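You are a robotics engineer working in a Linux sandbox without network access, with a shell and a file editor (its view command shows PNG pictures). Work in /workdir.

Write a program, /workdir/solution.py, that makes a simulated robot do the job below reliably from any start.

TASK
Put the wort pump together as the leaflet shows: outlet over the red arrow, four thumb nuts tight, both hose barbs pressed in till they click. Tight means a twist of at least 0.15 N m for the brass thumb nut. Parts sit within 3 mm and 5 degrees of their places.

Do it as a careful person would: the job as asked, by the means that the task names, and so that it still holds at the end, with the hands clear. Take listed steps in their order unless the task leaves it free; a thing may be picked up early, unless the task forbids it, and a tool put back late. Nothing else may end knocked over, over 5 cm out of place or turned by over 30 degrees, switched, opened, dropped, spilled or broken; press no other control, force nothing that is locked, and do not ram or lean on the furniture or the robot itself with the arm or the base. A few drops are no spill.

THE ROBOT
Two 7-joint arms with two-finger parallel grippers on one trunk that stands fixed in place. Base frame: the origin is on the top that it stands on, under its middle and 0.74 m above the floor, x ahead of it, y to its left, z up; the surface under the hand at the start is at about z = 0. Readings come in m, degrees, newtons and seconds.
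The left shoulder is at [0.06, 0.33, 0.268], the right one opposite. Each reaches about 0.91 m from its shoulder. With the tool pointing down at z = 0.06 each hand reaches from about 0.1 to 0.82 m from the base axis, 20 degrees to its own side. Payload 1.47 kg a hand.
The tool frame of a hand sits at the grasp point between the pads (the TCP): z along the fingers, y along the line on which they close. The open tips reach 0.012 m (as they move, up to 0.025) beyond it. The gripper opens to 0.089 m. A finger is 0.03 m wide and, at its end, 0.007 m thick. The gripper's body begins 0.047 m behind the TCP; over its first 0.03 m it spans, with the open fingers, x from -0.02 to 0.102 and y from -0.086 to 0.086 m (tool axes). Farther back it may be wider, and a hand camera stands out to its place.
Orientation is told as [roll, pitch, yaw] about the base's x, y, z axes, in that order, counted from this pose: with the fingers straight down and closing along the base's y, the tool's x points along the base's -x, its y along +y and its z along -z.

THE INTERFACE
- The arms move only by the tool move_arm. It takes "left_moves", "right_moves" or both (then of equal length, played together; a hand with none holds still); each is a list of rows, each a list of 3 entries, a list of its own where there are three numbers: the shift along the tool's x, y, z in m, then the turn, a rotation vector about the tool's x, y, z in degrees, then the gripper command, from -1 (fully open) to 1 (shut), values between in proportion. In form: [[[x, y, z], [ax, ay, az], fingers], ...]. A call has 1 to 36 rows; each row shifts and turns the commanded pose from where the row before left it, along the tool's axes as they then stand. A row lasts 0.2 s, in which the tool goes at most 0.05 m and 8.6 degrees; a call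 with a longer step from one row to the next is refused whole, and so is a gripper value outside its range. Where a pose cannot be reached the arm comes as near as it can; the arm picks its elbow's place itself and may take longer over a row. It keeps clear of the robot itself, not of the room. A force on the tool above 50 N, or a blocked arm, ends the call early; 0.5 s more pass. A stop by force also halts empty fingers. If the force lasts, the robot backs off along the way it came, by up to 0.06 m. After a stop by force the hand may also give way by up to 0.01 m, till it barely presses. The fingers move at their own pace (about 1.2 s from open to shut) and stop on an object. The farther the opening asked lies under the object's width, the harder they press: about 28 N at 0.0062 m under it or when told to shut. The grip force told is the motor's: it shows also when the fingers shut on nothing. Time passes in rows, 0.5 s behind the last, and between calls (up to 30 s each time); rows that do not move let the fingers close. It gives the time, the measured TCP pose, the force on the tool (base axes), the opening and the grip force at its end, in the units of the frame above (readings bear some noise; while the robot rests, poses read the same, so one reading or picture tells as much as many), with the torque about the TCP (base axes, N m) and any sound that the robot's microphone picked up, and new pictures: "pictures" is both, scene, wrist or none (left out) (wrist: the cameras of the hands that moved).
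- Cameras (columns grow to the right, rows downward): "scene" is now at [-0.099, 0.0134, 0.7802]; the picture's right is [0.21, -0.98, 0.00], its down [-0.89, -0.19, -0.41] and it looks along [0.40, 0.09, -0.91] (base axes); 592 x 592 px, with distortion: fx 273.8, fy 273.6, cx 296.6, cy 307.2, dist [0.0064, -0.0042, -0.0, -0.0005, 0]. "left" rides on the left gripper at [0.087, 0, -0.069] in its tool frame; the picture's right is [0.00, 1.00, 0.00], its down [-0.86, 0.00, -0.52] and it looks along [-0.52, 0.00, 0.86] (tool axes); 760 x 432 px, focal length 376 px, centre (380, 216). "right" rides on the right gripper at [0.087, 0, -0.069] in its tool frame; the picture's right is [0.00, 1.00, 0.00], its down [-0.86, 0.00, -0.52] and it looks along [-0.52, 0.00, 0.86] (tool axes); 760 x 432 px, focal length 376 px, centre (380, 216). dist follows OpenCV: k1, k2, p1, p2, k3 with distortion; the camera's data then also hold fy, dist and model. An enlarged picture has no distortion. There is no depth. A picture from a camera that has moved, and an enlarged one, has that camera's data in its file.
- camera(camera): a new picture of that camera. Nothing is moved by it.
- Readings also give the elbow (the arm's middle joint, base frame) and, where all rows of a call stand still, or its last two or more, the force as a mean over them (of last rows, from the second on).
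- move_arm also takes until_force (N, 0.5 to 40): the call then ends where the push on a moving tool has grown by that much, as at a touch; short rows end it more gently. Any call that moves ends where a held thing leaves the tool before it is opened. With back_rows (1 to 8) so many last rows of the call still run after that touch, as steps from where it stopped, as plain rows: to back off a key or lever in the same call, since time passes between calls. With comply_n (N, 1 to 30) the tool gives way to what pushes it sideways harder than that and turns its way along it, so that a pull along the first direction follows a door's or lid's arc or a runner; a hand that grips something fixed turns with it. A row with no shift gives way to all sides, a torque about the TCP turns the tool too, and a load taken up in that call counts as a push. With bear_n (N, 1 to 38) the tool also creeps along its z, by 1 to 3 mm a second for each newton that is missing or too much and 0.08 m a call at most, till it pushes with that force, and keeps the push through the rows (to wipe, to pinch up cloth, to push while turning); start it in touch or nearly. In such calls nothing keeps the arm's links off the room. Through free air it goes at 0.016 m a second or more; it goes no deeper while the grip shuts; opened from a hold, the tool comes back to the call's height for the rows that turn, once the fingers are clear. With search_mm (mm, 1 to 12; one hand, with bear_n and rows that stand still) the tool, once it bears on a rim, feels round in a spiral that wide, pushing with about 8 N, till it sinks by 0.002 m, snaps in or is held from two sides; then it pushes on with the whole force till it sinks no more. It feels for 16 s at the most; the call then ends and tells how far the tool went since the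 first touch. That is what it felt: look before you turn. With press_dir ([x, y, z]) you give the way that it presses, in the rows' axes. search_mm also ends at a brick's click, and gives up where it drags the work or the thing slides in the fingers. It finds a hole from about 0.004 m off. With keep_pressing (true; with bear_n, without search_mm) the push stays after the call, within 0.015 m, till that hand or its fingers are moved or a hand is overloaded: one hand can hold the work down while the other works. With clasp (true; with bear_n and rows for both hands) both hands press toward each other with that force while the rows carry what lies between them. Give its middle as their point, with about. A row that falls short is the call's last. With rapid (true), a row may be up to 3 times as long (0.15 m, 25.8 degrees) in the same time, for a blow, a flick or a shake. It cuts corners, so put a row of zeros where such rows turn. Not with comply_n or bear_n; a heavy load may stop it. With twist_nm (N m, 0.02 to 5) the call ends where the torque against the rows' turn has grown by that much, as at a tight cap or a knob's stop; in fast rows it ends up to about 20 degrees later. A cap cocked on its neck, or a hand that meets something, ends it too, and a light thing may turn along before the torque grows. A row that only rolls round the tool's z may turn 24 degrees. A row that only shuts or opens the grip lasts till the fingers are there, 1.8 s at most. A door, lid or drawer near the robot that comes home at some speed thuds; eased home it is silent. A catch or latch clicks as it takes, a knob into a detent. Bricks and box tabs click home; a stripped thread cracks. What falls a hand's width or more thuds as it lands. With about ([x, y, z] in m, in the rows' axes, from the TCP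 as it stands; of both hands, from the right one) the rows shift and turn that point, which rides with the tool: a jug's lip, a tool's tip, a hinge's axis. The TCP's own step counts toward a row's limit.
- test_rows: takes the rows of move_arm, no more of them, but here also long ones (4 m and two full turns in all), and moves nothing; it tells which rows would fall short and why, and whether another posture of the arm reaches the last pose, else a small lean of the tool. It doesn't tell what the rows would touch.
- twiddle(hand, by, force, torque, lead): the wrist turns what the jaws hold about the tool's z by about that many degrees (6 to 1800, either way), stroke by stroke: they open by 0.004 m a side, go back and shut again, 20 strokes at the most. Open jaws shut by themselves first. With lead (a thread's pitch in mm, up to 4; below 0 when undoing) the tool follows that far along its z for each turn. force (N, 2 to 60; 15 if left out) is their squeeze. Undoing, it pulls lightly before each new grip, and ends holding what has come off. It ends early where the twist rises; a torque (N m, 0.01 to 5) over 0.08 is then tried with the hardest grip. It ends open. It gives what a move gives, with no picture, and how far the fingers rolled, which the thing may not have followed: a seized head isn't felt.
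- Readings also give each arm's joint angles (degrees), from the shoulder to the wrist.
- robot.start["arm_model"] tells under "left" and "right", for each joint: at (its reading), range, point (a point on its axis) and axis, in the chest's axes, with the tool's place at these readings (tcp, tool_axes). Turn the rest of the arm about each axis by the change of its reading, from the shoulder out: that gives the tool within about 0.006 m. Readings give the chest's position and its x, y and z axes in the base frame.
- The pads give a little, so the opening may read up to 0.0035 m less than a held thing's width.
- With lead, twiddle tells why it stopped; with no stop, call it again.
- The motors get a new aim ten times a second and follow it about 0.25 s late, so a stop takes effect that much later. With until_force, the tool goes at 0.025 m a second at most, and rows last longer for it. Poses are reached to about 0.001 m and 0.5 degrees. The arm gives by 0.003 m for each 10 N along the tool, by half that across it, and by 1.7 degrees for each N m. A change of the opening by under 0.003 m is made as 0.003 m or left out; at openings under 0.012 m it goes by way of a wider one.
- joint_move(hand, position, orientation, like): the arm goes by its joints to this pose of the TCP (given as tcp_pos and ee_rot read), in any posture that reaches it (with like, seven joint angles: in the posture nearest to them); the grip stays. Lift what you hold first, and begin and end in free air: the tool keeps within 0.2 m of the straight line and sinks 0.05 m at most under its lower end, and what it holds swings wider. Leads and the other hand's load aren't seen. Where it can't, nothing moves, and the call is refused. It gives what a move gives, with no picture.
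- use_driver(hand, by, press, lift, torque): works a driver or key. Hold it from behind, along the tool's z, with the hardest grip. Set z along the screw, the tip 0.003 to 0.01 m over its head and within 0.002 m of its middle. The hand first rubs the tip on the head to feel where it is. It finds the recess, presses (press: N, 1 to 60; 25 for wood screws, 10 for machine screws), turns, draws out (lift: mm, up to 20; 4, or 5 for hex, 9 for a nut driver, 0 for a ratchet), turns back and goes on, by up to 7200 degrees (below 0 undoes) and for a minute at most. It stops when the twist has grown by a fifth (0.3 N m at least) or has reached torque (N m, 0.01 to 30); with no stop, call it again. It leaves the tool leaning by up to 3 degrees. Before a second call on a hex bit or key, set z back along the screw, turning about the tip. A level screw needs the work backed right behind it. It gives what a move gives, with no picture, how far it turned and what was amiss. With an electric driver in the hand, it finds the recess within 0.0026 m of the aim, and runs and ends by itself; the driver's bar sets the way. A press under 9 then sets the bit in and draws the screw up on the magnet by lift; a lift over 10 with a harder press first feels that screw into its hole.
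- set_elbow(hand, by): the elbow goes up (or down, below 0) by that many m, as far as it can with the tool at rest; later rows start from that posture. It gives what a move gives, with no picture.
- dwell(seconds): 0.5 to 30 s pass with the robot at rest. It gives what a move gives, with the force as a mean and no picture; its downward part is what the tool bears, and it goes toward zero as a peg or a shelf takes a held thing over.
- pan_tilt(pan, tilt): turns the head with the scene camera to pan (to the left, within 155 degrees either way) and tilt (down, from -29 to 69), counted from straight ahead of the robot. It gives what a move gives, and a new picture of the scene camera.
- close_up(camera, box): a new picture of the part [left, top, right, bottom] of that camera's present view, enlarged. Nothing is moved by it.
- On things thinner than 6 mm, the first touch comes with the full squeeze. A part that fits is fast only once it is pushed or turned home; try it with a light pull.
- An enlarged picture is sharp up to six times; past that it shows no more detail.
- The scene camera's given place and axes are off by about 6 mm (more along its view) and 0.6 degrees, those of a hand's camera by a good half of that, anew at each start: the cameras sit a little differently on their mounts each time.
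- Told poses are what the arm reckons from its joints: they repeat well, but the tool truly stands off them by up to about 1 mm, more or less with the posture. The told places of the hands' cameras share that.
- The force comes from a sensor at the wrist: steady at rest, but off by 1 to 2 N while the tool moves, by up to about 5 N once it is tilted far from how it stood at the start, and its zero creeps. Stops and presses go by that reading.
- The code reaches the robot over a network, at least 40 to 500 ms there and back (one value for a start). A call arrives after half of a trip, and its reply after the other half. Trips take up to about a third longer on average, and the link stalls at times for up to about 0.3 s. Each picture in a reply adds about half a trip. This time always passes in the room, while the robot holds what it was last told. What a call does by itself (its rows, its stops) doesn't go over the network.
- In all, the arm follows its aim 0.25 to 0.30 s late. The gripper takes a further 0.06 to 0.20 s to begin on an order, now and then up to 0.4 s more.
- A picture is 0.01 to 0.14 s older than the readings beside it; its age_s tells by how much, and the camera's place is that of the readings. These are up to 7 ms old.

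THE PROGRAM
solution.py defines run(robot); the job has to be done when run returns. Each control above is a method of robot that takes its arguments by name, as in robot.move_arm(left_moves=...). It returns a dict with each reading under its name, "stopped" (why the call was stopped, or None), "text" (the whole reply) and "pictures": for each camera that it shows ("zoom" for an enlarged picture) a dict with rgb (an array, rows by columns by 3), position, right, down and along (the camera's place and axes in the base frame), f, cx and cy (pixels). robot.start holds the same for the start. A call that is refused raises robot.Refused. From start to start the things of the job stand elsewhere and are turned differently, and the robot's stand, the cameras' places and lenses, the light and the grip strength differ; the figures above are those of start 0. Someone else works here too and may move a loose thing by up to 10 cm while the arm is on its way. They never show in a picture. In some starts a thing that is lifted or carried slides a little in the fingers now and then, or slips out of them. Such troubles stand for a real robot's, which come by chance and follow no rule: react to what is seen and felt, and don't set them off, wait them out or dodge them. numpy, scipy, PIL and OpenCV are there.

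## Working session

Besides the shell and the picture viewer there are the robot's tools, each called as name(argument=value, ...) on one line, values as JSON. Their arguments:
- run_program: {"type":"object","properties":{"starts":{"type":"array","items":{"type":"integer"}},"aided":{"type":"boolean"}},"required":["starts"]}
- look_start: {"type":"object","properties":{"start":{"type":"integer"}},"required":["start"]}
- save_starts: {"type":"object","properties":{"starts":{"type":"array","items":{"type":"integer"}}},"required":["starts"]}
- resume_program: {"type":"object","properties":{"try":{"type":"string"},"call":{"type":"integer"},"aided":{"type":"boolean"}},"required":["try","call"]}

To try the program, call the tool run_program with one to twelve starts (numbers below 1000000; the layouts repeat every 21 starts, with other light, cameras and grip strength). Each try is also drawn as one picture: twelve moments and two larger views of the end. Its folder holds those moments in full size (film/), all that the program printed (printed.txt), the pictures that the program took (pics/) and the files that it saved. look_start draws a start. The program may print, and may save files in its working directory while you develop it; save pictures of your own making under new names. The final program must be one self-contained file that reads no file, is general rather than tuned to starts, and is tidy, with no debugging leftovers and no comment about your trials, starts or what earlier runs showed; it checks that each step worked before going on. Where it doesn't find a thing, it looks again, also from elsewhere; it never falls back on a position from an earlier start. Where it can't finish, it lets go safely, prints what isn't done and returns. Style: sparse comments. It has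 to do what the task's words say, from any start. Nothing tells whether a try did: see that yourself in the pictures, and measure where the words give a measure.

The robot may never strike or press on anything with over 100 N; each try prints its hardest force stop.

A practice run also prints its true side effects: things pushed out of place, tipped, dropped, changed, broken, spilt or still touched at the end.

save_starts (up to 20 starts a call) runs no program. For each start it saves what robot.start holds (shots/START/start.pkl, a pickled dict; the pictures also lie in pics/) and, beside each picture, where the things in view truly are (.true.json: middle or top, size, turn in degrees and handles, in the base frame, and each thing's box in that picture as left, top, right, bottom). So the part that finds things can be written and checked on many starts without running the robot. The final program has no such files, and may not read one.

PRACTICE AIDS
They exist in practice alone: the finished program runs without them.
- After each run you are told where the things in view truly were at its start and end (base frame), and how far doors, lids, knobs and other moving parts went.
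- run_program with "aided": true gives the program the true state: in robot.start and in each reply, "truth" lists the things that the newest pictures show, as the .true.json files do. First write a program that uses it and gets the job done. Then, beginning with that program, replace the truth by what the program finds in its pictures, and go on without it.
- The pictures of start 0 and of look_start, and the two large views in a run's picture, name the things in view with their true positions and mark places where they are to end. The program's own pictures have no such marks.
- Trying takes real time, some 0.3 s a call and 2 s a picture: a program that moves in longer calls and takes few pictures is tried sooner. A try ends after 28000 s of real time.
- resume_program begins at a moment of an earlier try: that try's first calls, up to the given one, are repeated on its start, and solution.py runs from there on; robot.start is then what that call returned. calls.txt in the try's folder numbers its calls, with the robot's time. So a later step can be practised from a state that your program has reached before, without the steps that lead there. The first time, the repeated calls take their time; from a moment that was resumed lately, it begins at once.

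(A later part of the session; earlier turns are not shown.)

```bash
cd /workdir; cat src/60_world.py src/80_handle.py
```

```text
# ---------------------------------------------------------------- what lies where

LABEL = np.array([(x, y, 0.008) for x in np.linspace(0.048, 0.07, 8) for y in np.linspace(-0.02, 0.02, 12)])


def level(T, z=0.0):
    return frame(yawed(heading(T[:3, 0])), (T[0, 3], T[1, 3], z))


class World(Rig):
    """Keeps track of the parts."""

    def __init__(self, robot):
        super().__init__(robot)
        self.motor = self.board = None
        self.arrow_seen = self.stale = False
        self.barren = []
        self.doubt = 0.03

    @property
    def fitted(self):
        return [part for part in self.parts if part.seat is not None and part is not self.motor]

    def wanted(self, kind):
        return COUNTS[kind] - sum(part.kind == kind for part in self.fitted)

    def loose(self, kind):
        return sorted((p for p in self.parts if p.kind == kind and p.seat is None), key=lambda p: -p.score)

    def around(self, part, margin=0.0):
        return [solid for other in self.parts if other is not part for solid in other.solids(margin)]

    def move_motor(self, T):
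        for part in [self.motor] + self.fitted:
            part.T = T @ part.seat

    def note(self, view, hand=None):
        """Take in the loose parts that a view shows, and forget those that it shows to be gone."""
        known = [self.motor, self.board] + self.fitted
        seen = detect(view, [kind for kind in COUNTS if self.wanted(kind)], self.bench, known, self.fallen)
        view = view.behind(s for p in known for s in p.solids(0.003))
        for part in seen:
            part.score *= 1.3 if hand else 1
            part.doubtful = part.kind in self.fallen
        for old in [p for p in self.parts if p not in known]:
            twin = min(seen, key=lambda p: np.linalg.norm(p.middle - old.middle), default=None)
            same = twin and twin.kind == old.kind
            near = max(0.025, 0.7 * max(2 * old.shape.radius, old.shape.height)) if same else 0.014
            if twin and np.linalg.norm(twin.middle - old.middle) < near:
                seen.remove(twin)
                if old.located or twin.score < (0.6 if hand else 1) * old.score:
                    continue
                if same and abs(twin.tilt - old.tilt) > 20:
                    twin.T = shifted(old.T, (twin.middle - old.middle) * (1, 1, 0))
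                old.kind, old.shape, old.T, old.score = twin.kind, twin.shape, twin.T, twin.score
            elif (hand and view.contains(view.project(old.middle), 40) and view.outline(old.shape, old.T)[3] > 0.9
                  and align(view, old.shape, old.T, 0.012)[0] < LOOKS[old.kind][2] and not old.located):
                self.miss(old)
        self.parts += seen
        for kind in COUNTS:
            ranked = self.loose(kind)
            self.parts = [p for p in self.parts if p not in ranked[self.wanted(kind):]
                          or p.located or p.score > 0.7 * ranked[0].score]
        self.unseen &= ~view.shows(self.spots, 25)
        return view

    # ---- with the head's camera

    def find_large(self, whole, kind):
        pixels = [p for mask in colour_masks(whole)[LOOKS[kind][0]] for p in blobs_of(whole, mask, 0.05)]
        for spot in [s for s in whole.hit(np.reshape(pixels, (-1, 2)), 0.03) if on_bench(self.bench, s)][:3]:
            found = detect(self.look_from_head(whole, spot, 0.42), [kind], self.bench)
            if found:
                return found[0]
        return None

    def overview(self, swivel=0):
        """Fold the arms away and take a picture of the bench with the head's camera."""
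        for hand in self.hands:
            self.park(hand)
        pan = heading(apply(self.bench, (-0.45, 0, 0)) - self.robot.start["pictures"]["scene"]["position"])
        return View(self.call("pan_tilt", pan=pan + swivel, tilt=60)["pictures"]["scene"], self.head_mount)

    def scan(self, whole):
        return [self.note(self.look_from_head(whole, apply(self.bench, (x, y, 0)), 0.5))
                for x in (-0.22, -0.62) for y in (0.36, 0, -0.36)]

    def survey(self):
        """Find the room, the motor and the board, set the cameras right by them, and then find the parts."""
        self.parts, self.clutter, self.head_mount, self.arrow_seen = [], 0.15, np.eye(4), False
        self.map_room(View(self.robot.start["pictures"]["scene"]), 0.015)
        whole = self.overview(self.random.uniform(-15, 15) if self.variety else 0)
        self.map_room(whole, 0.015)
        self.motor, self.board = self.find_large(whole, "motor"), self.find_large(whole, "board")
        if not (self.motor and self.board):
            raise Setback("the motor or the parts board is not to be seen")
        self.motor.seat, self.parts, self.clutter = np.eye(4), [self.motor, self.board], 0.06
        seen = self.landmarks()
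        self.calibrate(min(self.hands, key=lambda hand: self.random.normal(0, self.variety)
                           + abs(np.linalg.norm(hand.arm.base - self.motor.T[:3, 3]) - 0.42)))
        self.calibrate_head(whole, seen if self.measure_board() else seen[:1])
        whole = self.overview()
        self.map_room(whole, 0.0)
        self.find_board(whole)
        grid = np.mgrid[-BENCH[0] + 0.02:-0.02:0.025, -BENCH[1] / 2 + 0.02:BENCH[1] / 2:0.025, 0.012:1]
        spots = apply(self.bench, grid.reshape(3, -1).T)
        room = gap_to_solids(spots[:, None], np.zeros(1), self.room + CAMERA_MAST + self.motor.solids())
        self.spots = spots[(room > 0.005) & np.all([np.linalg.norm(spots - h.arm.base, axis=1) > 0.07
                                                    for h in self.hands], 0)]
        self.spots[self.board.solids()[0].distance(self.spots) < 0, 2] += BOARD_TOP
        self.unseen = np.ones(len(self.spots), bool)
        self.scan(whole)
        self.clutter, self.stale = 0.025, False

    def landmarks(self):
        return np.array([apply(self.motor.T, (0, 0, 0.06)), apply(self.board.T, (0, 0, BOARD_TOP))])

    def calibrate_head(self, whole, seen):
        """Find how the head's camera sits on its mount, from where it saw the landmarks."""
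        spread = np.array([0.006, 0.006, 0.01, 0.6, 0.6, 0.6])

        def misses(x):
            truly = apply(inverse(whole.T @ nudged(np.eye(4), x * spread)), self.landmarks()[:len(seen)])
            pixels = whole.centre + whole.f * truly[:, :2] / truly[:, 2:]
            return np.r_[2 * (pixels - whole.project(seen)).ravel(), x]

        x = least_squares(misses, np.zeros(6)).x
        dbg("head", (seen - self.landmarks()[:len(seen)]).round(3).tolist(), x.round(1), misses(x)[:-6].round(1))
        self.head_mount = nudged(np.eye(4), x * spread)

    def find_board(self, whole):
        board = self.find_large(whole, "board")
        dbg("board again", board and (board.middle - self.board.middle).round(3))
        if board and np.linalg.norm(board.middle - self.board.middle) > 0.008:
            self.parts = [p for p in self.parts
                          if p is self.board or self.board.solids()[0].distance(p.middle * (1, 1, 0)) > 0]
            self.board.T = board.T

    def resurvey(self):
        """Look over the bench again, since something is not where it was."""
        whole = self.overview(self.random.uniform(-8, 8))
        view, stack = self.look_from_head(whole, self.motor.middle, 0.42), Stack(self.fitted)
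        match, T = max((align(view, stack, level(self.motor.T) @ frame(yawed(yaw)), 0.13)
                        for yaw in range(-42, 43, 6)), key=lambda trial: trial[0])
        T = fit(view, stack, T, yaw_spread(self.motor.shape, T), reach=0.004)[1]
        dbg("resurvey", round(match, 2), (T - self.motor.T)[:3, 3].round(3), round(angle_between(T, self.motor.T), 1))
        if match > 0.25 and (np.linalg.norm((T - self.motor.T)[:3, 3]) > 0.012 or angle_between(T, self.motor.T) > 4):
            self.move_motor(T)
        self.find_board(whole)
        self.stale, self.doubt = False, 0.03
        return self.scan(whole)

    # ---- with the hands' cameras

    def calibrate(self, hand):
        """Find how the hand's camera sits on its mount, from views of the motor from several sides."""
        target, stack = apply(self.motor.T, (0, 0, 0.075)), Stack(self.fitted)
        hand.mount, hand.calibrated = np.eye(4), False
        viewpoints = self.viewpoints(hand, target, 0.25, (0, 30), self.motor.halo())
        if len(viewpoints[0]) < 4:
            raise Setback(f"the {hand.name} camera cannot look at the motor")
        views = self.views_around(hand, target, 0.21, viewpoints, 4)
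        guesses = [self.match_pump(view, 0.04) for view in views]
        base = level(np.mean(guesses, 0))

        def motor(x):
            return nudged(base, x[6:])

        def place(x):
            return [v.T @ inverse(nudged(np.eye(4), x[:6])) @ inverse(v.T) @ motor(x) for v in views]

        spread = np.array([0.004] * 3 + [0.4] * 3 + [0.01, 0.01, 0.0004, 0.05, 0.05, 2])
        corners = box((-0.05, -0.05, 0.01), (0.05, 0.05, 0.11)).corners()
        start = least_squares(lambda x: np.r_[np.concatenate(
            [(apply(T, corners) - apply(G, corners)).ravel() / 0.001 for T, G in zip(place(x * spread), guesses)]), x],
            np.zeros(12)).x * spread
        x, share = adjust(stack, views, place, spread, (4, 3, 2.5, 2, 2), start=start)
        dbg("calibrated", hand.name, round(share, 2), (x[:6] * [1000, 1000, 1000, 1, 1, 1]).round(2), motor(x)[:3, 3].round(4))
        if share < 0.35:
            raise Setback(f"the {hand.name} camera's views of the motor do not agree")
        hand.mount = nudged(np.eye(4), x[:6])
        self.move_motor(motor(x))
        if not self.arrow_seen:
            self.find_arrow(views, place(x))
        hand.calibrated = True

    def find_arrow(self, views, frames):
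        """Turn the motor's frame so that its x points to the red label."""
        red = np.zeros(2)
        for view, T in zip(views, frames):
            mask = colour_masks(view)["red"][0]
            for side in (0, 1):
                pixels = view.project(apply(T, LABEL @ yawed(180 * side)))
                u, v = np.round(pixels[view.contains(pixels)]).astype(int).T
                red[side] += mask[v, u].sum()
        if red.max() < 15 + 4 * red.min():
            raise Setback("the red arrow is not to be seen")
        self.arrow_seen = True
        self.move_motor(self.motor.T @ frame(yawed(180 * np.argmax(red))))

    def match_pump(self, view, reach):
        """The motor's frame as this view shows it."""
        stack = Stack(self.fitted)
        match, T = align(view, stack, level(self.motor.T), reach)
        share, T = fit(view, stack, T, (0.003, 0.003, 0.002, 0.25, 0.25, 1.5), reach=0.002)
        dbg("pump", round(match, 2), round(share, 2), ((T - self.motor.T)[:3, 3] * 1000).round(1), round(angle_between(T, self.motor.T), 2))
        keep(view, stack, T, "pump")
        if share < (0.3 if match > 0.2 else 0.45):
            self.stale = True
            raise Setback("the pump is not where it was")
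        return T

    def face(self, target, distance, leans, points):
        """Aim the better placed hand's camera at a target, so that most of the points show. Gives that hand."""
        options = [(merit + 0.6 * hand.calibrated, hand, q) for hand in self.hands
                   for merit, q, _ in zip(*self.viewpoints(hand, target, distance, leans, points))]
        if not options:
            return None
        _, hand, q = max(options, key=lambda option: option[0])
        self.travel(hand, q)
        return hand

    def measure_board(self):
        """Find the board closely, and tell whether that worked."""
        board = self.board
        hand = self.face(board.middle, 0.3, (15, 30), board.halo())
        if hand:
            view = self.look(hand).behind(self.motor.solids())
            share, T = fit(view, board.shape, align(view, board.shape, board.T, 0.045)[1],
                           yaw_spread(board.shape, board.T), reach=0.006)
            dbg("board", hand.name, round(share, 2), T[:3, 3].round(4))
            keep(view, board.shape, T, "board")
            if share > 0.3:
                board.T = T
        return hand and share > 0.3

    def inspect(self, target):
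        """Look at the bench around a point."""
        near = self.spots[np.linalg.norm((self.spots - target)[:, :2], axis=1) < 0.12]
        unseen = self.spots[self.unseen & (np.linalg.norm((self.spots - target)[:, :2], axis=1) < 0.12)]
        hand = self.face(target, 0.3, (0, 15, 30, 50), np.vstack([[target] * 20, near[::4], unseen]))
        return [self.note(self.look(hand), hand)] if hand else []

    def circle(self, part, distance, span, count):
        """Enlarged pictures of a part from several sides."""
        options = [(hand, self.viewpoints(hand, part.middle, distance, (-15, 0, 15, 50), part.halo()))
                   for hand in self.hands]
        hand, viewpoints = max(options, key=lambda option: len(option[1][0]) * (1 + option[0].calibrated))
        if len(viewpoints[0]) < 2:
            return []
        if not hand.calibrated:
            self.calibrate(hand)
        return self.views_around(hand, part.middle, span, viewpoints, count)

    def locate(self, part):
        """Find how a part lies, however that is; tell whether it is there at all."""
        size = max(2.9 * part.shape.radius, part.shape.height)
        views = [view.behind(self.around(part)) for view in self.circle(part, 0.15 + size / 2, 1.2 * size + 0.05, 3)]
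        T = triangulate(views, part.kind, part.middle) if views else None
        if T is None:
            return False
        part.T, part.score, part.doubtful, part.located = T, 1.2, False, True
        return not any(other.kind == part.kind and np.linalg.norm(other.middle - part.middle) < 0.011
                       for other in self.parts if other is not part)

    # ---- searching

    def settle_doubts(self, kind):
        for part in [part for part in self.loose(kind) if part.doubtful]:
            if not self.locate(part) and (part.score < 0.6 or self.variety < 0.12):
                self.miss(part)
            part.doubtful, part.located = False, True

    def follow_up(self, kind, views, near, count):
        """Look closely at whatever in the views may be a fallen part of this kind, till that many are known."""
        self.settle_doubts(kind)
        places = [place for view in views if kind in self.fallen and self.count(kind) < count
                  for place in traces_of(view, kind, self.bench, self.parts)]
        tries = 0
        for place in sorted(places, key=lambda place: np.linalg.norm(place - near)):
            fresh = all(np.linalg.norm(place - other) > 0.025 for other in self.barren)
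            if fresh and tries < 3 and self.count(kind) < count:
                part, tries = Part(kind, posed(kind, np.eye(3), place)), tries + 1
                dbg("trace", kind, place.round(3))
                if self.locate(part):
                    self.parts.append(part)
                else:
                    self.barren.append(place)

    def search(self, kind):
        """Look for a part of this kind that has gone astray, and on till at least one loose one is known."""
        self.settle_doubts(kind)
        near, count = self.astray.get(kind, (self.motor.middle, 0))
        looks = [lambda: self.inspect(near * (1, 1, 0) + 0.012 * UP), self.resurvey,
                 lambda: self.circle(self.motor, 0.25, 0.24, 3)]
        for look in looks:
            if self.count(kind) < count:
                self.follow_up(kind, look(), near, count)
        self.astray.pop(kind, None)
        while self.unseen.any() and not self.loose(kind):
            spots = self.spots[self.unseen]
            crowd = (np.linalg.norm(spots[:, None] - spots, axis=2) < 0.08).sum(1)
            target = spots[np.argmax(0.005 * crowd * (not count) - np.linalg.norm(spots - near, axis=1))]
            dbg("inspect", kind, target.round(2), self.unseen.sum())
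            self.unseen &= np.linalg.norm(self.spots - target, axis=1) > 0.04
            self.follow_up(kind, self.inspect(target), near, self.count(kind) + 1)
        if not self.loose(kind):
            self.unseen, self.barren = np.linalg.norm(self.spots - near, axis=1) < 0.4 + 4 * self.variety, []
            self.fallen.add(kind)
            self.astray[kind] = near, self.count(kind) + 1
            raise Setback(f"no {kind} is to be seen")


# ---------------------------------------------------------------- taking and placing

def nearest_turn(kind, place, hold, tool):
    """The tool frame nearest to this one that puts the held part in its place."""
    now = inverse(place) @ tool @ hold.T
    yaw = np.degrees(np.arctan2(now[1, 0] - now[0, 1], now[0, 0] + now[1, 1]))
    symmetry = SHAPES[kind].symmetry
    yaw = symmetry * round(yaw / symmetry) if symmetry else yaw
    return place @ frame(yawed(yaw)) @ inverse(hold.T)


def likeliest_shift(shift, ray, radius):
    """One picture tells depth poorly: put a seen shift, along its line of sight, where it is likeliest."""
    depth = shift @ ray
    across = shift - depth * ray
    slid = np.linalg.norm(across) > (0.0013 if across[2] < 0 else 0.0026)
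    weights = np.array([1, 1, 0.04 if slid else 1]) / 0.0007 ** 2
    trust = (radius / 2e-5) ** 2
    depth = (trust * depth - weights @ (across * ray)) / (trust + weights @ ray ** 2)
    return (across + depth * ray) * (1 if slid else 0.6)


class Handler(Planner):
    def measure(self, hand, part):
        """Find a loose part closely, in an enlarged picture."""
        shape = part.shape
        view = self.look(hand, part.middle, 1.3 * max(2.9 * shape.radius, shape.height) + 0.016).behind(self.around(part))
        match, T = align(view, shape, part.T, 0.008)
        if shape.symmetry == 360:
            mask = colour_masks(view)[LOOKS[part.kind][0]][0]
            trials = [align(view, shape, T @ frame(yawed(yaw)), 0.003) for yaw in range(0, 360, 90)]
            match, T = max(trials, key=lambda trial: trial[0] * overlap(view, Part(part.kind, trial[1]), mask) ** 2)
        share, T = fit(view, shape, T, yaw_spread(shape, T), reach=0.002)
        dbg("measure", part.kind, round(match, 2), round(share, 2), T[:3, 3].round(4), round(heading(T[:3, 0]), 1))
        keep(view, shape, T, "measure")
        if share < 0.35:
            part.score, part.doubtful = 0.5 * part.score, True
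            raise Setback(f"the {part.kind} does not look as it should")
        part.T, part.located = T, True

    def take(self, part, way):
        hand, hold = way.hand, way.hold
        self.travel(hand, way.postures[0], way.postures[1:])
        self.note(self.look(hand), hand)
        if part not in self.parts or np.linalg.norm(part.middle - apply(way.tool @ hold.T, part.shape.middle)) > 0.03:
            raise Setback(f"the {part.kind} is no longer there")
        self.line(hand, opening=hold.width + PICK_PLAY)
        self.measure(hand, part)
        ways = [w for w in self.ways_to_take(hand, part, hold) if angle_between(w.tool, way.tool) < 20]
        if not ways:
            raise Setback(f"the {part.kind} lies otherwise than it seemed")
        tool = min(ways, key=lambda w: angle_between(w.tool, way.tool)).tool
        above = shifted(tool, self.lift_for(part, hold) * UP)
        self.line(hand, above @ frame(p=(0, 0, -0.6 * PICK_BACK)))
        part.doubtful = True
        try:
            self.glide(hand, above, 0.005)
            self.glide(hand, shifted(tool, -0.0008 * UP * (part.kind == "washer")), 0.004, touch=0.002)
            self.grip(hand, part, hold)
            stopped = self.line(hand, above, step=0.006, until_force=14)["stopped"]
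            self.check_load(hand)
            if stopped and "force" in stopped:
                hand.load = hand.hold = None
                self.parts.append(part)
                raise Setback(f"the {part.kind} does not come free")
        finally:
            if not hand.load:
                self.line(hand, opening=hold.width + PICK_PLAY)
                self.line(hand, above, step=0.008)
            self.line(hand, above @ frame(p=(0, 0, -PICK_BACK)), step=0.015)
        self.check_load(hand)

    def grip(self, hand, part, hold):
        self.line(hand, opening=0)
        if not self.holds(hand, hold.width):
            self.dead_ends.append(hand.aim)
            raise Setback(f"the jaws did not close on the {part.kind}")
        self.parts.remove(part)
        middle = part.shape.middle
        offset = (apply(inverse(self.pose(hand)), part.middle) - apply(hold.T, middle)) * (1, 0, 1)
        hand.load, hand.hold = part, Hold(shifted(hold.T, offset), hold.width)

    def measure_load(self, hand):
        """Find how the part sits in the jaws, and tell whether it has moved there."""
        shape, tool, middle = hand.load.shape, self.pose(hand), hand.load.shape.middle
        T, axes = tool @ hand.hold.T, tool[:3, :3]
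        view = self.look(hand, apply(T, middle), 1.25 * max(2.9 * shape.radius, shape.height) + 0.014)
        starts = [align(view, shape, nudged(T, np.array([0, 0, 0, 0, tilt, 0]), axes, middle), 0.009, tool[:3, 0])
                  for tilt in (0, 5, -5, 10, -10, 16, -16, 23, -23)]
        spin = 1.5 * bool(shape.symmetry)
        level_share, straight = fit(view, shape, starts[0][1], (0.002, 0.0005, 0.002, 0, 0, spin), axes, 0.002)
        share, tilted = fit(view, shape, max(starts, key=lambda start: start[0])[1],
                            (0.002, 0.0005, 0.002, 0.4, 2.5, spin), axes, 0.002)
        seen = straight if level_share > 0.8 * share else tilted
        shift = apply(seen, middle) - apply(T, middle)
        likeliest = likeliest_shift(shift, unit(apply(seen, middle) - view.eye), shape.radius)
        dbg("in hand", hand.load.kind, round(level_share, 2), round(share, 2), "shift", (axes.T @ shift * 1000).round(1), (axes.T @ likeliest * 1000).round(1), "turn", *[(axes.T @ Rotation.from_matrix(X[:3, :3] @ T[:3, :3].T).as_rotvec(degrees=True)).round(1) for X in (seen, tilted)])
        keep(view, shape, seen, "load")
        if max(level_share, share) < 0.3:
            self.line(hand)
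            self.check_load(hand)
            hand.hold.failures += 1
            raise Setback(f"the {hand.load.kind} does not show in the jaws as it should")
        hand.hold.T = inverse(tool) @ shifted(seen, likeliest - shift)
        return np.linalg.norm(likeliest) > 0.002 or angle_between(seen, T) > 3

    def load_solids(self, hand, margin):
        return Part(hand.load.kind, self.pose(hand) @ hand.hold.T).solids(margin) if hand.load else []

    def pump_in_view(self, hand):
        towards = apply(inverse(self.pose(hand)) @ self.motor.T, (0, 0, 0.11)) - CAMERA_AT
        return unit(towards) @ CAMERA_LOOK > np.cos(np.radians(24))

    def sight_pump(self, hand):
        """Find the pump closely, as this hand reckons places in its present posture."""
        view = self.look(hand, apply(self.motor.T, (0, 0, 0.1)), 0.15).behind(self.load_solids(hand, 0.002))
        self.move_motor(self.match_pump(view, self.doubt))
        self.doubt = 0.012

    def let_go(self, hand, place):
        """Open the jaws a little and rise clear of the part."""
        part, width, hand.load, hand.hold = Part(hand.load.kind, place, 1.0), hand.hold.width, None, None
        self.line(hand, opening=width + SEAT_PLAY)
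        self.rise(hand)
        return part

    def set_down(self, hand, places):
        """Put the held part on the first of these places that the hand can get to."""
        for place in places:
            for way in self.ways_to_put(hand, hand.load.kind, hand.hold, place, 0.0, 0.008)[:1]:
                self.travel(hand, way.postures[0], way.postures[1:])
                self.line(hand, shifted(way.tool, 0.025 * UP), step=0.02)
                self.line(hand, shifted(way.tool, -0.0005 * UP), step=0.0025, until_force=4)
                self.check_load(hand)
                part = self.let_go(hand, place)
                part.doubtful = 20 < part.tilt < 85
                self.fallen.add(part.kind)
                return self.parts.append(part)
        raise Setback(f"no way to set the {hand.load.kind} down")

    def put_aside(self, hand):
        part = hand.load
        self.set_down(hand, [T for spot in self.free_spots(part) for T in self.layovers(part, spot)])
```

```bash
cd /workdir; cat src/50_rig.py src/30_space.py
```

```text
# ---------------------------------------------------------------- the robot

SWIVELS = (0, -35, 35)
CARRY_STEP, CARRY_TURN = 0.025, 7.0


class Setback(Exception):
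    """A step did not work; it may be tried again."""


def grip_for(opening):
    return float(np.interp(opening, (0, 0.0079, 0.022, 0.0446, 0.067, FULL_OPEN), (1, 0.8, 0.5, 0, -0.5, -1)))


class Hand:
    def __init__(self, name, start):
        self.name = name
        self.arm = Arm(start["arm_model"][name], np.array(start["chest position"]))
        self.focal = start["pictures"][name]["f"]
        self.picture_size = np.array(start["pictures"][name]["rgb"].shape[1::-1])
        self.aim = None
        self.opening = FULL_OPEN
        self.mount = np.eye(4)
        self.calibrated = False
        self.load = None
        self.hold = None


class Rig:
    """Motion and cameras, with the obstacles that are known so far."""

    def __init__(self, robot):
        self.robot, self.state = robot, robot.start
        self.hands = [Hand(name, robot.start) for name in HANDS]
        for hand in self.hands:
            hand.aim = self.pose(hand)
        self.room, self.parts, self.clutter = [], [], 0.15
        self.fallen, self.astray = set(), {}
        self.head_mount = np.eye(4)
        self.dead_ends, self.clicks = [], 0
        self.variety, self.random = 0.0, np.random.default_rng(0)

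    def call(self, control, **arguments):
        reply = getattr(self.robot, control)(**arguments)
        if "left_tcp_pos" in reply:
            self.state = reply
            self.clicks += "snap" in reply["text"] or "click" in reply["text"]
        return reply

    def read(self, hand, what):
        return np.array(self.state[f"{hand.name}_{what}"], float)

    def pose(self, hand):
        R = Rotation.from_euler("xyz", self.read(hand, "ee_rot"), degrees=True).as_matrix()
        return frame(R @ FINGERS_DOWN, self.read(hand, "tcp_pos"))

    def joints(self, hand):
        return self.read(hand, "joint angles")

    def width(self, hand):
        return float(self.read(hand, "width"))

    def other(self, hand):
        return self.hands[hand is self.hands[0]]

    def solids(self, exact=None):
        """All obstacles, with a margin beside the loose parts except the one named exact."""
        solids = self.room + CAMERA_MAST
        for part in self.parts:
            margin = 0.002 * (part.seat is None and part is not exact)
            solids += [solid.at(shifted(part.T, -margin * UP), margin) for solid in part.shape.solids]
        return solids

    @contextmanager
    def without(self, part):
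        parts, self.parts = self.parts, [other for other in self.parts if other is not part]
        try:
            yield
        finally:
            self.parts = parts

    def count(self, kind):
        return sum(part.kind == kind for part in self.parts)

    def miss(self, part):
        """Note that a part is not where it was, and has to be looked for near there."""
        self.parts = [other for other in self.parts if other is not part]
        if self.count(part.kind) < COUNTS[part.kind]:
            self.fallen.add(part.kind)
            self.astray[part.kind] = part.middle, self.count(part.kind) + 1

    def balls(self, hand):
        """The hand as it is now, with what it holds."""
        balls = hand_balls(max(self.width(hand), hand.opening))
        if hand.load:
            shape = hand.load.shape
            middle = apply(hand.hold.T, shape.middle)
            balls = np.vstack([balls, [*middle, np.hypot(1.6 * shape.radius, shape.height / 2)]])
        return balls

    def body(self, hand, q=None):
        return arm_balls(hand.arm, self.joints(hand)[None] if q is None else q, self.balls(hand))

    # ---- moves

    def play(self, hand, rows, goal, **options):
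        """Run rows that lead to the goal frame."""
        reply = self.call("move_arm", **{hand.name + "_moves": rows}, **options)
        now = self.pose(hand)
        lost = np.linalg.norm(now[:3, 3] - goal[:3, 3]) > 0.0025 or angle_between(now, goal) > 1.2
        hand.aim = now if reply["stopped"] or lost or "bear_n" in options else goal
        return reply

    def line(self, hand, goal=None, opening=None, step=0.035, **options):
        """Move the tool straight to the goal frame."""
        goal = hand.aim if goal is None else goal
        hand.opening = hand.opening if opening is None else min(opening, FULL_OPEN)
        shift = goal[:3, 3] - hand.aim[:3, 3]
        spin = Rotation.from_matrix(goal[:3, :3] @ hand.aim[:3, :3].T).as_rotvec()
        count = int(np.clip(np.ceil(max(np.linalg.norm(shift) / step, np.degrees(np.linalg.norm(spin)) / 7)), 1, 36))
        rows = []
        for i in range(count):
            R = Rotation.from_rotvec(spin * i / count).as_matrix() @ hand.aim[:3, :3]
            rows.append([(R.T @ shift / count).tolist(), np.degrees(R.T @ spin / count).tolist(), grip_for(hand.opening)])
        return self.play(hand, rows, goal, **options)

    def glide(self, hand, goal, step, touch=0.0):
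        """A move in which nothing should be touched, unless within that much of the goal."""
        stopped = self.line(hand, goal, step=step, until_force=7)["stopped"]
        self.check_load(hand)
        if np.linalg.norm(self.pose(hand)[:3, 3] - goal[:3, 3]) > (touch if stopped else 0.004):
            self.dead_ends.append(goal)
            raise Setback(f"the {hand.name} hand did not get where it should")

    def rise(self, hand):
        self.line(hand, shifted(hand.aim, 0.04 * UP), step=0.01)
        self.line(hand, shifted(hand.aim, 0.03 * UP))

    def holds(self, hand, width):
        return width - 0.0048 < self.width(hand) < width + 0.0018 and self.read(hand, "finger_force") > 8

    def check_load(self, hand):
        """Make sure that the hand still holds its part."""
        if hand.load and not self.holds(hand, hand.hold.width):
            self.call("dwell", seconds=0.5)
            if not self.holds(hand, hand.hold.width):
                part, hand.load.T = hand.load, self.pose(hand) @ hand.hold.T
                hand.load = hand.hold = None
                self.miss(part)
                raise Setback(f"the {part.kind} has left the {hand.name} hand")

    def gaps(self, hand):
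        """A function that gives for each posture the room around the links, around the hand, and above the clutter."""
        balls, solids, other = self.balls(hand), self.solids() + [TABLE], self.body(self.other(hand))

        def measure(q):
            centres, radii = self.body(hand, q)
            return np.c_[(*arm_gaps(hand.arm, q, balls, solids, other),
                          (centres[..., 2] - radii)[:, 6:].min(1) - self.clutter)]

        return measure

    def swing(self, hand, q, splits=2):
        start = self.joints(hand)
        T = hand.arm.forward(q)[2][0]
        angles = Rotation.from_matrix(T[:3, :3] @ FINGERS_DOWN).as_euler("xyz", degrees=True)
        try:
            reply = self.call("joint_move", hand=hand.name, position=T[:3, 3].tolist(),
                              orientation=angles.tolist(), like=q.tolist())
        except self.robot.Refused as why:
            if not splits:
                self.dead_ends.append(T)
                raise Setback(f"the {hand.name} arm refused a move: {why}")
            self.swing(hand, (start + q) / 2, splits - 1)
            return self.swing(hand, q, splits - 1)
        hand.aim = self.pose(hand) if reply["stopped"] else T
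        self.check_load(hand)
        if reply["stopped"]:
            raise Setback(f"the {hand.name} arm stopped: {reply['stopped']}")

    def carry(self, hand, q):
        """Take a load gently along the way of a joint move, by rows, where the arm can keep to that way."""
        arm, start = hand.arm, self.joints(hand)
        shares = np.linspace(0, 1, 40)
        tools = arm.forward(start + shares[:, None] * (q - start))[2]
        along = np.cumsum([0] + [max(np.linalg.norm((B - A)[:3, 3]) / CARRY_STEP, angle_between(A, B) / CARRY_TURN)
                                 for A, B in zip(tools, tools[1:])])
        shares = np.interp(np.linspace(0, along[-1], int(along[-1]) + 2), along, shares)[1:]
        planned = start + shares[:, None] * (q - start)
        tools, postures, rows = arm.forward(planned)[2], [start[None]], []
        for before, tool in zip([hand.aim, *tools], tools):
            posture, reached = arm.solve(tool[None], postures[-1])
            move = inverse(before) @ tool
            if not reached[0] or angle_between(before, tool) > 8.5:
                return
            postures.append(posture)
            rows.append([move[:3, 3].tolist(), Rotation.from_matrix(move[:3, :3]).as_rotvec(degrees=True).tolist(), 1])
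        gaps = self.gaps(hand)
        if len(rows) <= 36 and (gaps(np.vstack(postures[1:])) > np.minimum(gaps(planned), 0.025) - 0.006).all():
            stopped = self.play(hand, rows, tools[-1])["stopped"]
            self.check_load(hand)
            if stopped:
                raise Setback(f"the {hand.name} arm stopped: {stopped}")

    def travel(self, hand, q, then=()):
        """Go to a posture by way of free air, with the other arm out of the way of it and of those after it."""
        postures = [*np.linspace(self.joints(hand), q, 6)[1:], *then]
        self.make_way(hand, postures, 0.09)
        route = self.route(hand, q, (0.025,))
        if route is None:
            self.make_way(hand, postures, 0.3)
        self.follow(hand, q, route)

    def route(self, hand, q, rooms):
        routes = (find_route(hand.arm, self.joints(hand), q, self.gaps(hand), room, self.random) for room in rooms)
        return next((route for route in routes if route), None)

    def follow(self, hand, q, route=None):
        if np.abs(q - self.joints(hand)).max() < 1:
            return
        route = route or self.route(hand, q, (0.025, 0.015, 0.008))
        if route is None:
            self.dead_ends.append(hand.arm.forward(q)[2][0])
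            raise Setback(f"no free way for the {hand.name} arm")
        for stop in route:
            start = self.joints(hand)
            change = np.abs(stop - start)
            pieces = change.max() // 50 if hand.load else change[:6].max() // 70
            for posture in np.linspace(start, stop, int(pieces) + 2)[1:]:
                if hand.load:
                    self.carry(hand, posture)
                if not hand.load or np.abs(posture - self.joints(hand)).max() > 5 or self.off(hand, posture):
                    self.swing(hand, posture)

    def off(self, hand, q):
        tool = hand.arm.forward(q)[2][0]
        return np.linalg.norm((tool - hand.aim)[:3, 3]) > 0.002 or angle_between(tool, hand.aim) > 1

    def rests(self, hand):
        """Folded postures high above the bench, turned to various sides, that keep clear of the room."""
        q = np.array([(hand.arm.sense * turned, -45, 0, 115, 0, 110, 0) for turned in range(-120, 121, 15)], float)
        q[:, 6] = np.clip(self.joints(hand)[6], -120, 120)
        centres, radii = self.body(hand, q)
        return q[gap_to_solids(centres[:, 6:], radii[6:], self.room + CAMERA_MAST) > 0.035]

    def park(self, hand):
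        rests = self.rests(hand)
        self.follow(hand, rests[np.argmin(np.abs(rests[:, 0]))])

    def make_way(self, hand, postures, room):
        """Turn the idle arm away, if it leaves less than this room around these postures of the working one."""
        idle = self.other(hand)
        centres, radii = self.body(hand, np.array(postures))
        options = np.vstack([self.joints(idle), self.rests(idle)])
        bodies, other_radii = self.body(idle, options)
        gaps = np.array([gap_between(centres, radii, b[None, 5:], other_radii[5:]).min() for b in bodies])
        if gaps[0] > min(room, gaps.max() - 0.005):
            return
        present = gap_between(bodies, other_radii, *self.body(hand))
        merit = np.minimum(gaps, room + 0.03) - 1e-4 * np.abs(options[:, 0]) - (present < 0.02)
        self.follow(idle, options[1 + np.argmax(merit[1:])])

    def leeway(self, hand, q, balls, solids):
        """For each posture the room around the links, that around the hand, and the degrees left to the joints."""
        centres, radii = self.body(self.other(hand))
        column = centres[:, :5], radii[:5] + (0, 0, 0, 0.005, 0.025)
        slack = np.c_[q - hand.arm.low, hand.arm.high - q, q[:, 3] - 18].min(1)
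        return (*arm_gaps(hand.arm, q, balls, solids, column), slack)

    def reach(self, hand, tools, balls, rise=0.0, back=0.0, exact=None):
        """For each tool frame, the merit of the best way to it, and the postures at that way's start and end.

        The way comes along the tool for the length back, and then straight down by rise."""
        tools, arm = np.asarray(tools), hand.arm
        merits, ways = np.full(len(tools), -np.inf), np.zeros((len(tools), 2, 7))
        solids = self.solids(exact) + [TABLE]
        above = frame(p=UP * rise) @ tools
        behind = above @ frame(p=(0, 0, -back))
        free = np.linalg.norm(tools[:, :2, 3] - arm.base[:2], axis=1) < 1.0
        for stage in (tools, above, (above + behind) / 2):
            free &= gap_to_solids(placed_balls(stage, balls), balls[:, 3], solids) > 0
        index, upper = arm.postures(behind[free], SWIVELS) if free.any() else ([], None)
        if not len(index):
            return merits, ways
        index = np.flatnonzero(free)[index]
        lower, reached = arm.solve(tools[index], upper)
        links, fingers, slack = np.min([self.leeway(hand, q, balls, solids) for q in (upper, lower)], 0)
        merit = (10 * np.minimum(links, 0.04) + 30 * np.minimum(fingers, 0.008) + 0.012 * np.minimum(slack, 20)
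                 - 0.002 * np.abs(upper[:, 2]) - 0.0006 * np.abs(upper - self.joints(hand)).max(1)
                 + self.variety * self.random.uniform(-1, 1, len(upper)))
        for end in self.dead_ends:
            merit -= [0.4 * any(np.linalg.norm((T - end)[:3, 3]) < 0.035 and angle_between(T, end) < 20
                                for T in (tools[k], behind[k])) for k in index]
        for k in np.flatnonzero(reached & (links > 0.006) & (fingers > -0.0003) & (slack > 4)):
            if merit[k] > merits[index[k]]:
                merits[index[k]], ways[index[k]] = merit[k], (upper[k], lower[k])
        return merits, ways

    # ---- cameras

    def blockers(self, hand=None):
        """What may stand between the bench and a hand's camera, or the head's."""
        things = self.room + CAMERA_MAST[:-1]
        for each in self.hands:
            centres, radii = self.body(each)
            count = 6 if each is hand else len(radii)
            things.append(Balls(centres[0, :count], radii[:count]))
        if hand:
            things += finger_solids(self.pose(hand), self.width(hand))
        return things

    def viewpoints(self, hand, target, distance, leans, points):
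        """Ways to aim a hand's camera at a target, the better the more of the points show: merits, postures, tools."""
        tools = np.array([frame(R, target - R @ (CAMERA_AT + distance * CAMERA_LOOK))
                          for lean in leans for R in (tool_axes(yaw, lean) for yaw in range(0, 360, 15))])
        merits, ways = self.reach(hand, tools, self.balls(hand) + (0, 0, 0, 0.012))
        if np.isfinite(merits).sum() < 8 and distance < 0.3:
            return self.viewpoints(hand, target, distance + 0.045, leans, points)
        blockers = self.room + CAMERA_MAST[:-1] + [solid for part in self.parts for solid in part.solids()]
        blockers += [Balls(centres[0, :5], radii[:5]) for centres, radii in map(self.body, self.hands)]
        shown = np.array([np.isfinite(merit) and 1 - hidden(blockers, apply(tool, CAMERA_AT), points).mean()
                          for merit, tool in zip(merits, tools)], float)
        good = shown > 0.5 * shown.max()
        return (merits + 2 * shown)[good], ways[good, 0], tools[good]

    def views_around(self, hand, target, span, viewpoints, count):
        """Enlarged pictures of a target from those of the viewpoints that lie far apart."""
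        merits, postures, tools = viewpoints
        sights = tools[:, :3, :3] @ CAMERA_LOOK
        apart = (np.array([[angle_between(A, B) for A in tools] for B in tools]) / 2
                 + np.degrees(np.arccos(np.clip(sights @ sights.T, -1, 1))))
        chosen, views = [int(np.argmax(merits))], []
        while len(chosen) < min(count, len(tools)):
            nearest = apart[chosen].min(0)
            chosen.append(int(np.argmax(np.where(nearest > 1, nearest + 100 * merits, -np.inf))))
        for k in sorted(chosen, key=lambda k: postures[k, 6]):
            self.travel(hand, postures[k])
            views.append(self.look(hand, target, span))
        return views

    def look(self, hand, at=None, span=None):
        """A picture from a hand's camera, enlarged to show about span metres around a point if one is given."""
        if at is None:
            picture = self.call("camera", camera=hand.name)["pictures"][hand.name]
            return View(picture, hand.mount, self.blockers(hand))
        size, across = hand.picture_size, np.array([0, 1.0, 0])
        camera = frame(np.c_[across, np.cross(CAMERA_LOOK, across), CAMERA_LOOK], CAMERA_AT)
        x, y, z = apply(inverse(self.pose(hand) @ camera @ hand.mount), at)
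        z = max(z, 0.03)
        half = size / 2 / np.clip(size[1] * z / hand.focal / span, 1, 6)
        middle = np.clip(size / 2 + hand.focal * np.array([x, y]) / z, half, size - half)
        crop = [int(round(v)) for v in (*(middle - half), *(middle + half))]
        return View(self.call("close_up", camera=hand.name, box=crop)["pictures"]["zoom"], hand.mount,
                    self.blockers(hand))

    def look_from_head(self, whole, at, span):
        half = min(whole.size[0] / 2, span / 2 * whole.scale(at))
        middle = np.clip(whole.project(at), half, whole.size - half)
        crop = [int(round(v)) for v in (*(middle - half), *(middle + half))]
        return View(self.call("close_up", camera="scene", box=crop)["pictures"]["zoom"], self.head_mount,
                    self.blockers())

    def map_room(self, view, doubt):
        self.bench = find_bench(view)
        self.leaflet = find_leaflet(view, self.bench)
        depth, half = BENCH[0], BENCH[1] / 2
        wall = box((0, -3, -1), (1, 3, 2), 0.018 + doubt)
        beside = [box((-depth, s * (half + 0.35) - 0.3, -1), (0, s * (half + 0.35) + 0.3, 0.24)) for s in (1, -1)]
        sheet = box((0, -LEAFLET_WIDTH / 2, -0.01), (0.1, LEAFLET_WIDTH / 2, LEAFLET_SLANT), 0.009 + doubt)
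        self.room = [s.at(self.bench) for s in [wall] + beside] + [sheet.at(self.leaflet)]


# ---------------------------------------------------------------- free space

BENCH = (0.85, 1.2)
LEAFLET_WIDTH, LEAFLET_SLANT, LEAFLET_LEAN = 0.42, 0.30, 25.0
TABLE = box((-3, -3, -1), (3, 3, 0))
SELF_BERTH, CAMERA_BERTH = 0.027, 0.006
CAMERA_MAST = [post(0.056, 0, 0.07, margin=0.004), box((-0.1, -0.03, 0.07), (0.07, 0.03, 0.112), 0.003),
               post(0.038, 0.07, 0.125, x=-0.092, margin=0.003),
               Solid(frame(turn((0, 1, 0), -13), (-0.085, 0, 0.45)), (0.034, 0.018, 0.37), margin=0.004),
               box((-0.2, -0.08, 0.72), (-0.05, 0.08, 0.9))]


def hand_balls(width, shut_to=None):
    """Balls (x, y, z, radius) in the tool frame that fill the gripper and its camera."""
    h, tip = width / 2, tip_reach(shut_to or width)
    balls = [(0, 0, -0.14, 0.046), (0.093, 0, -0.086, 0.028), (0.06, 0, -0.105, 0.018), (-0.046, 0, -0.106, 0.022)]
    for s in (1, -1):
        balls += [(x, s * (h + 0.0035), tip - z, 0.004)
                  for x in (-0.011, -0.004, 0.004, 0.011) for z in (0.004, 0.012)]
        balls += [(x, s * (h + 0.008), tip - z, 0.009) for x in (-0.008, 0.008) for z in (0.026, 0.039)]
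        balls += [(x, s * (h + 0.011), tip - 0.055, 0.013) for x in (-0.006, 0.006)]
        balls += [(0, s * (0.045 + 0.65 * h), -0.057, 0.018), (0, s * 0.026, -0.074, 0.035),
                  (0, s * 0.018, -0.11, 0.041), (-0.049, s * 0.008, -0.088, 0.015), (0, s * 0.045, -0.168, 0.013)]
    return np.array(balls)


def finger_solids(tool, width):
    h, tip = width / 2, tip_reach(width)
    solids = []
    for s in (1, -1):
        for thick, z0, z1 in ((0.008, tip - 0.02, tip), (0.019, tip - 0.07, tip - 0.016)):
            y0, y1 = sorted((s * (h + 0.001), s * (h + thick)))
            solids.append(box((-0.015, y0, z0), (0.015, y1, z1), 0.0008).at(tool))
    return solids


def placed_balls(tools, balls):
    tools = np.asarray(tools)
    return np.einsum("nij,mj->nmi", tools[:, :3, :3], balls[:, :3]) + tools[:, None, :3, 3]


def link_balls(arm, q):
    """Centres (n, m, 3) and radii of balls along the links, the column and upper arm first; and the tool frames."""
    points, axes, tools = arm.forward(q)
    shoulder, upper, elbow, wrist, flange = (points[:, i] for i in (0, 2, 3, 4, 6))
    fore = wrist + axes[:, 4] * ((elbow - wrist) * axes[:, 4]).sum(1, keepdims=True)
    knuckle = flange - 0.097 * tools[:, :3, 2]
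    bulge = 0.07 * arm.sense * axes[:, 1]
    balls = [(shoulder * (1, 1, k), r) for k, r in ((0.0, 0.064), (0.25, 0.054), (0.5, 0.054), (0.75, 0.054))]
    balls += [(shoulder, 0.058), (shoulder + bulge, 0.062)]
    balls += [(shoulder + (upper - shoulder) * k + bulge * b, 0.056) for k, b in ((0.3, 0.95), (0.5, 0.25), (0.75, 0))]
    balls += [(elbow + s * 0.045 * axes[:, 3], 0.056) for s in (1, -1)]
    balls += [(fore + (wrist - fore) * k, 0.05) for k in (0.05, 0.25, 0.45, 0.65, 0.83)]
    balls += [(wrist + s * 0.025 * axes[:, 5], 0.048) for s in (1, -1)]
    balls += [(knuckle, 0.048), ((knuckle + flange) / 2, 0.042)]
    return np.stack([b[0] for b in balls], 1), np.array([b[1] for b in balls]), tools


def gap_to_solids(centres, radii, solids):
    """Least gap between each row of balls and any of the solids."""
    gap = np.full(len(centres), 0.2)
    flat = centres.reshape(-1, 3)
    floor = (centres[..., 2] - radii).min(0)
    for solid in solids:
        top = solid.T[2, 3] + np.abs(solid.T[2, :3]) @ solid.half + solid.margin
        near = floor < top + 0.06
        if len(flat) and near.any():
            gap = np.minimum(gap, (solid.distance(centres[:, near]) - radii[near]).min(1))
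    return gap


def gap_between(centres, radii, others, other_radii):
    square = ((centres ** 2).sum(-1)[:, :, None] + (others ** 2).sum(-1)[:, None, :]
              - 2 * centres @ others.transpose(0, 2, 1))
    return (np.sqrt(np.maximum(square, 0)) - radii[:, None] - other_radii).min((1, 2))


def arm_balls(arm, q, balls):
    links, radii, tools = link_balls(arm, q)
    return np.hstack([links, placed_balls(tools, balls)]), np.r_[radii, balls[:, 3]]


def arm_gaps(arm, q, balls, solids, other):
    """For each posture, the least gap of the links and of the hand to the solids, the other arm and itself."""
    links, radii, tools = link_balls(arm, q)
    hand = placed_balls(tools, balls)
    link_gaps = [gap_to_solids(links[:, 4:], radii[4:], solids),
                 gap_between(links[:, 4:], radii[4:], *other) - SELF_BERTH / 2,
                 gap_between(links[:, -4:], radii[-4:], links[:, :7], radii[:7]) + 0.012]
    hand_gaps = [gap_to_solids(hand, balls[:, 3], solids)]
    for centres, sizes in (other, (links[:, :9], radii[:9])):
        berths = np.tile(SELF_BERTH * (np.arange(len(sizes)) > 0), (len(balls), 1))
        berths[balls[:, 0] > 0.05, 1:4] = CAMERA_BERTH
        hand_gaps.append(gap_between(hand, balls[:, 3], centres, sizes + berths))
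    return np.min(link_gaps, 0), np.min(hand_gaps, 0)


def scattered_postures(arm, ends, rng):
    """Postures above the two ends, and folded ones between them."""
    tools = arm.forward(ends)[2]
    offsets = np.c_[rng.normal(0, 0.06, (60, 2)), rng.uniform(0.01, 0.22, 60)]
    goals = np.array([shifted(tools[i % 2], d) for i, d in enumerate(offsets)])
    near, reached = arm.solve(goals, ends[np.arange(60) % 2])
    free = ends[0] + rng.uniform(-0.2, 1.2, (260, 7)) * (ends[1] - ends[0])
    free[:, 0] += rng.normal(0, 25, 260)
    free[:, 1], free[:, 3] = rng.uniform(-60, 15, 260), rng.uniform(85, 150, 260)
    free[:, 4] *= 0.5
    free[:, 5] = 180 - free[:, 1] - free[:, 3]
    return np.clip(np.vstack([near[reached], free]), arm.low + 3, arm.high - 3)


def linking_postures(arm, ends, allowed, rng):
    """A chain of small moves between the two ends, found by growing a tree from each; empty if they do not meet."""
    trees, shares = [[[end]] for end in ends], np.linspace(0, 1, 13)[1:, None]
    for side in np.arange(50) % 2:
        mine, other = trees[side], trees[1 - side]
        tips = np.array([path[-1] for path in mine])
        met = [other[k] for k in rng.integers(len(other) // 2, len(other), 16)]
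        sources = [np.argmin(np.linalg.norm(tips - path[-1], axis=1)) for path in met]
        sources += list(rng.integers(len(mine), size=32))
        strays = tips[sources[16:]] + rng.normal(0, 25, (32, 7)) * (rng.random((32, 7)) < 0.35)
        moves = np.vstack([[path[-1] for path in met], np.clip(strays, arm.low + 3, arm.high - 3)]) - tips[sources]
        lengths = np.maximum(np.abs(moves).max(1) / 36, 1)
        q = tips[sources, None] + shares * (moves / lengths[:, None])[:, None]
        for k, steps in enumerate(np.cumprod(allowed(q.reshape(-1, 7)).reshape(-1, 12), 1).sum(1)):
            if k < 16 and steps == 12 and lengths[k] == 1:
                return np.array(mine[sources[k]] + met[k])
            if steps > 2:
                mine.append(mine[sources[k]] + [q[k, steps - 1 if steps == 12 else steps - 2]])
    return np.zeros((0, 7))


def find_route(arm, start, goal, gaps, wanted, rng):
    """Postures that lead from start to goal by straight joint moves with room to spare, or None."""
    ends = np.array([start, goal], float)
    end_gaps = gaps(ends)

    def allowed(q):
        away = np.abs(q[:, None] - ends).max(2, keepdims=True)
        return (gaps(q) >= np.minimum(wanted, (np.minimum(end_gaps, wanted) - 0.004 + 0.0007 * away).min(1))).all(1)

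    def passable(a, b):
        return allowed(np.linspace(a, b, max(3, int(np.abs(b - a).max() / 3) + 2))).all()

    def by_way_of(stops):
        nodes, checked = np.vstack([ends, stops]), set()
        heights = arm.forward(nodes)[2][:, 2, 3]
        length = (np.linalg.norm((nodes[:, None] - nodes) * (1, 1, 0.6, 1, 0.5, 0.5, 0.3), axis=2)
                  + 80 * np.abs(heights[:, None] + heights))
        for _ in range(400):
            total, before = dijkstra(length, indices=0, return_predecessors=True)
            if not np.isfinite(total[1]):
                break
            path = [1]
            while path[0]:
                path.insert(0, before[path[0]])
            for a, b in zip(path, path[1:]):
                if (a, b) not in checked and not passable(nodes[a], nodes[b]):
                    length[a, b] = length[b, a] = np.inf
                    break
                checked.add((a, b))
            else:
                return list(nodes[path[1:]])
        return None

    if passable(*ends):
        return [ends[1]]
    stops = scattered_postures(arm, ends, rng)
    return (by_way_of(stops[(gaps(stops) > np.minimum(wanted, end_gaps.min(0) + 0.01)).all(1)][:140])
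            or by_way_of(linking_postures(arm, ends, allowed, rng)))
```

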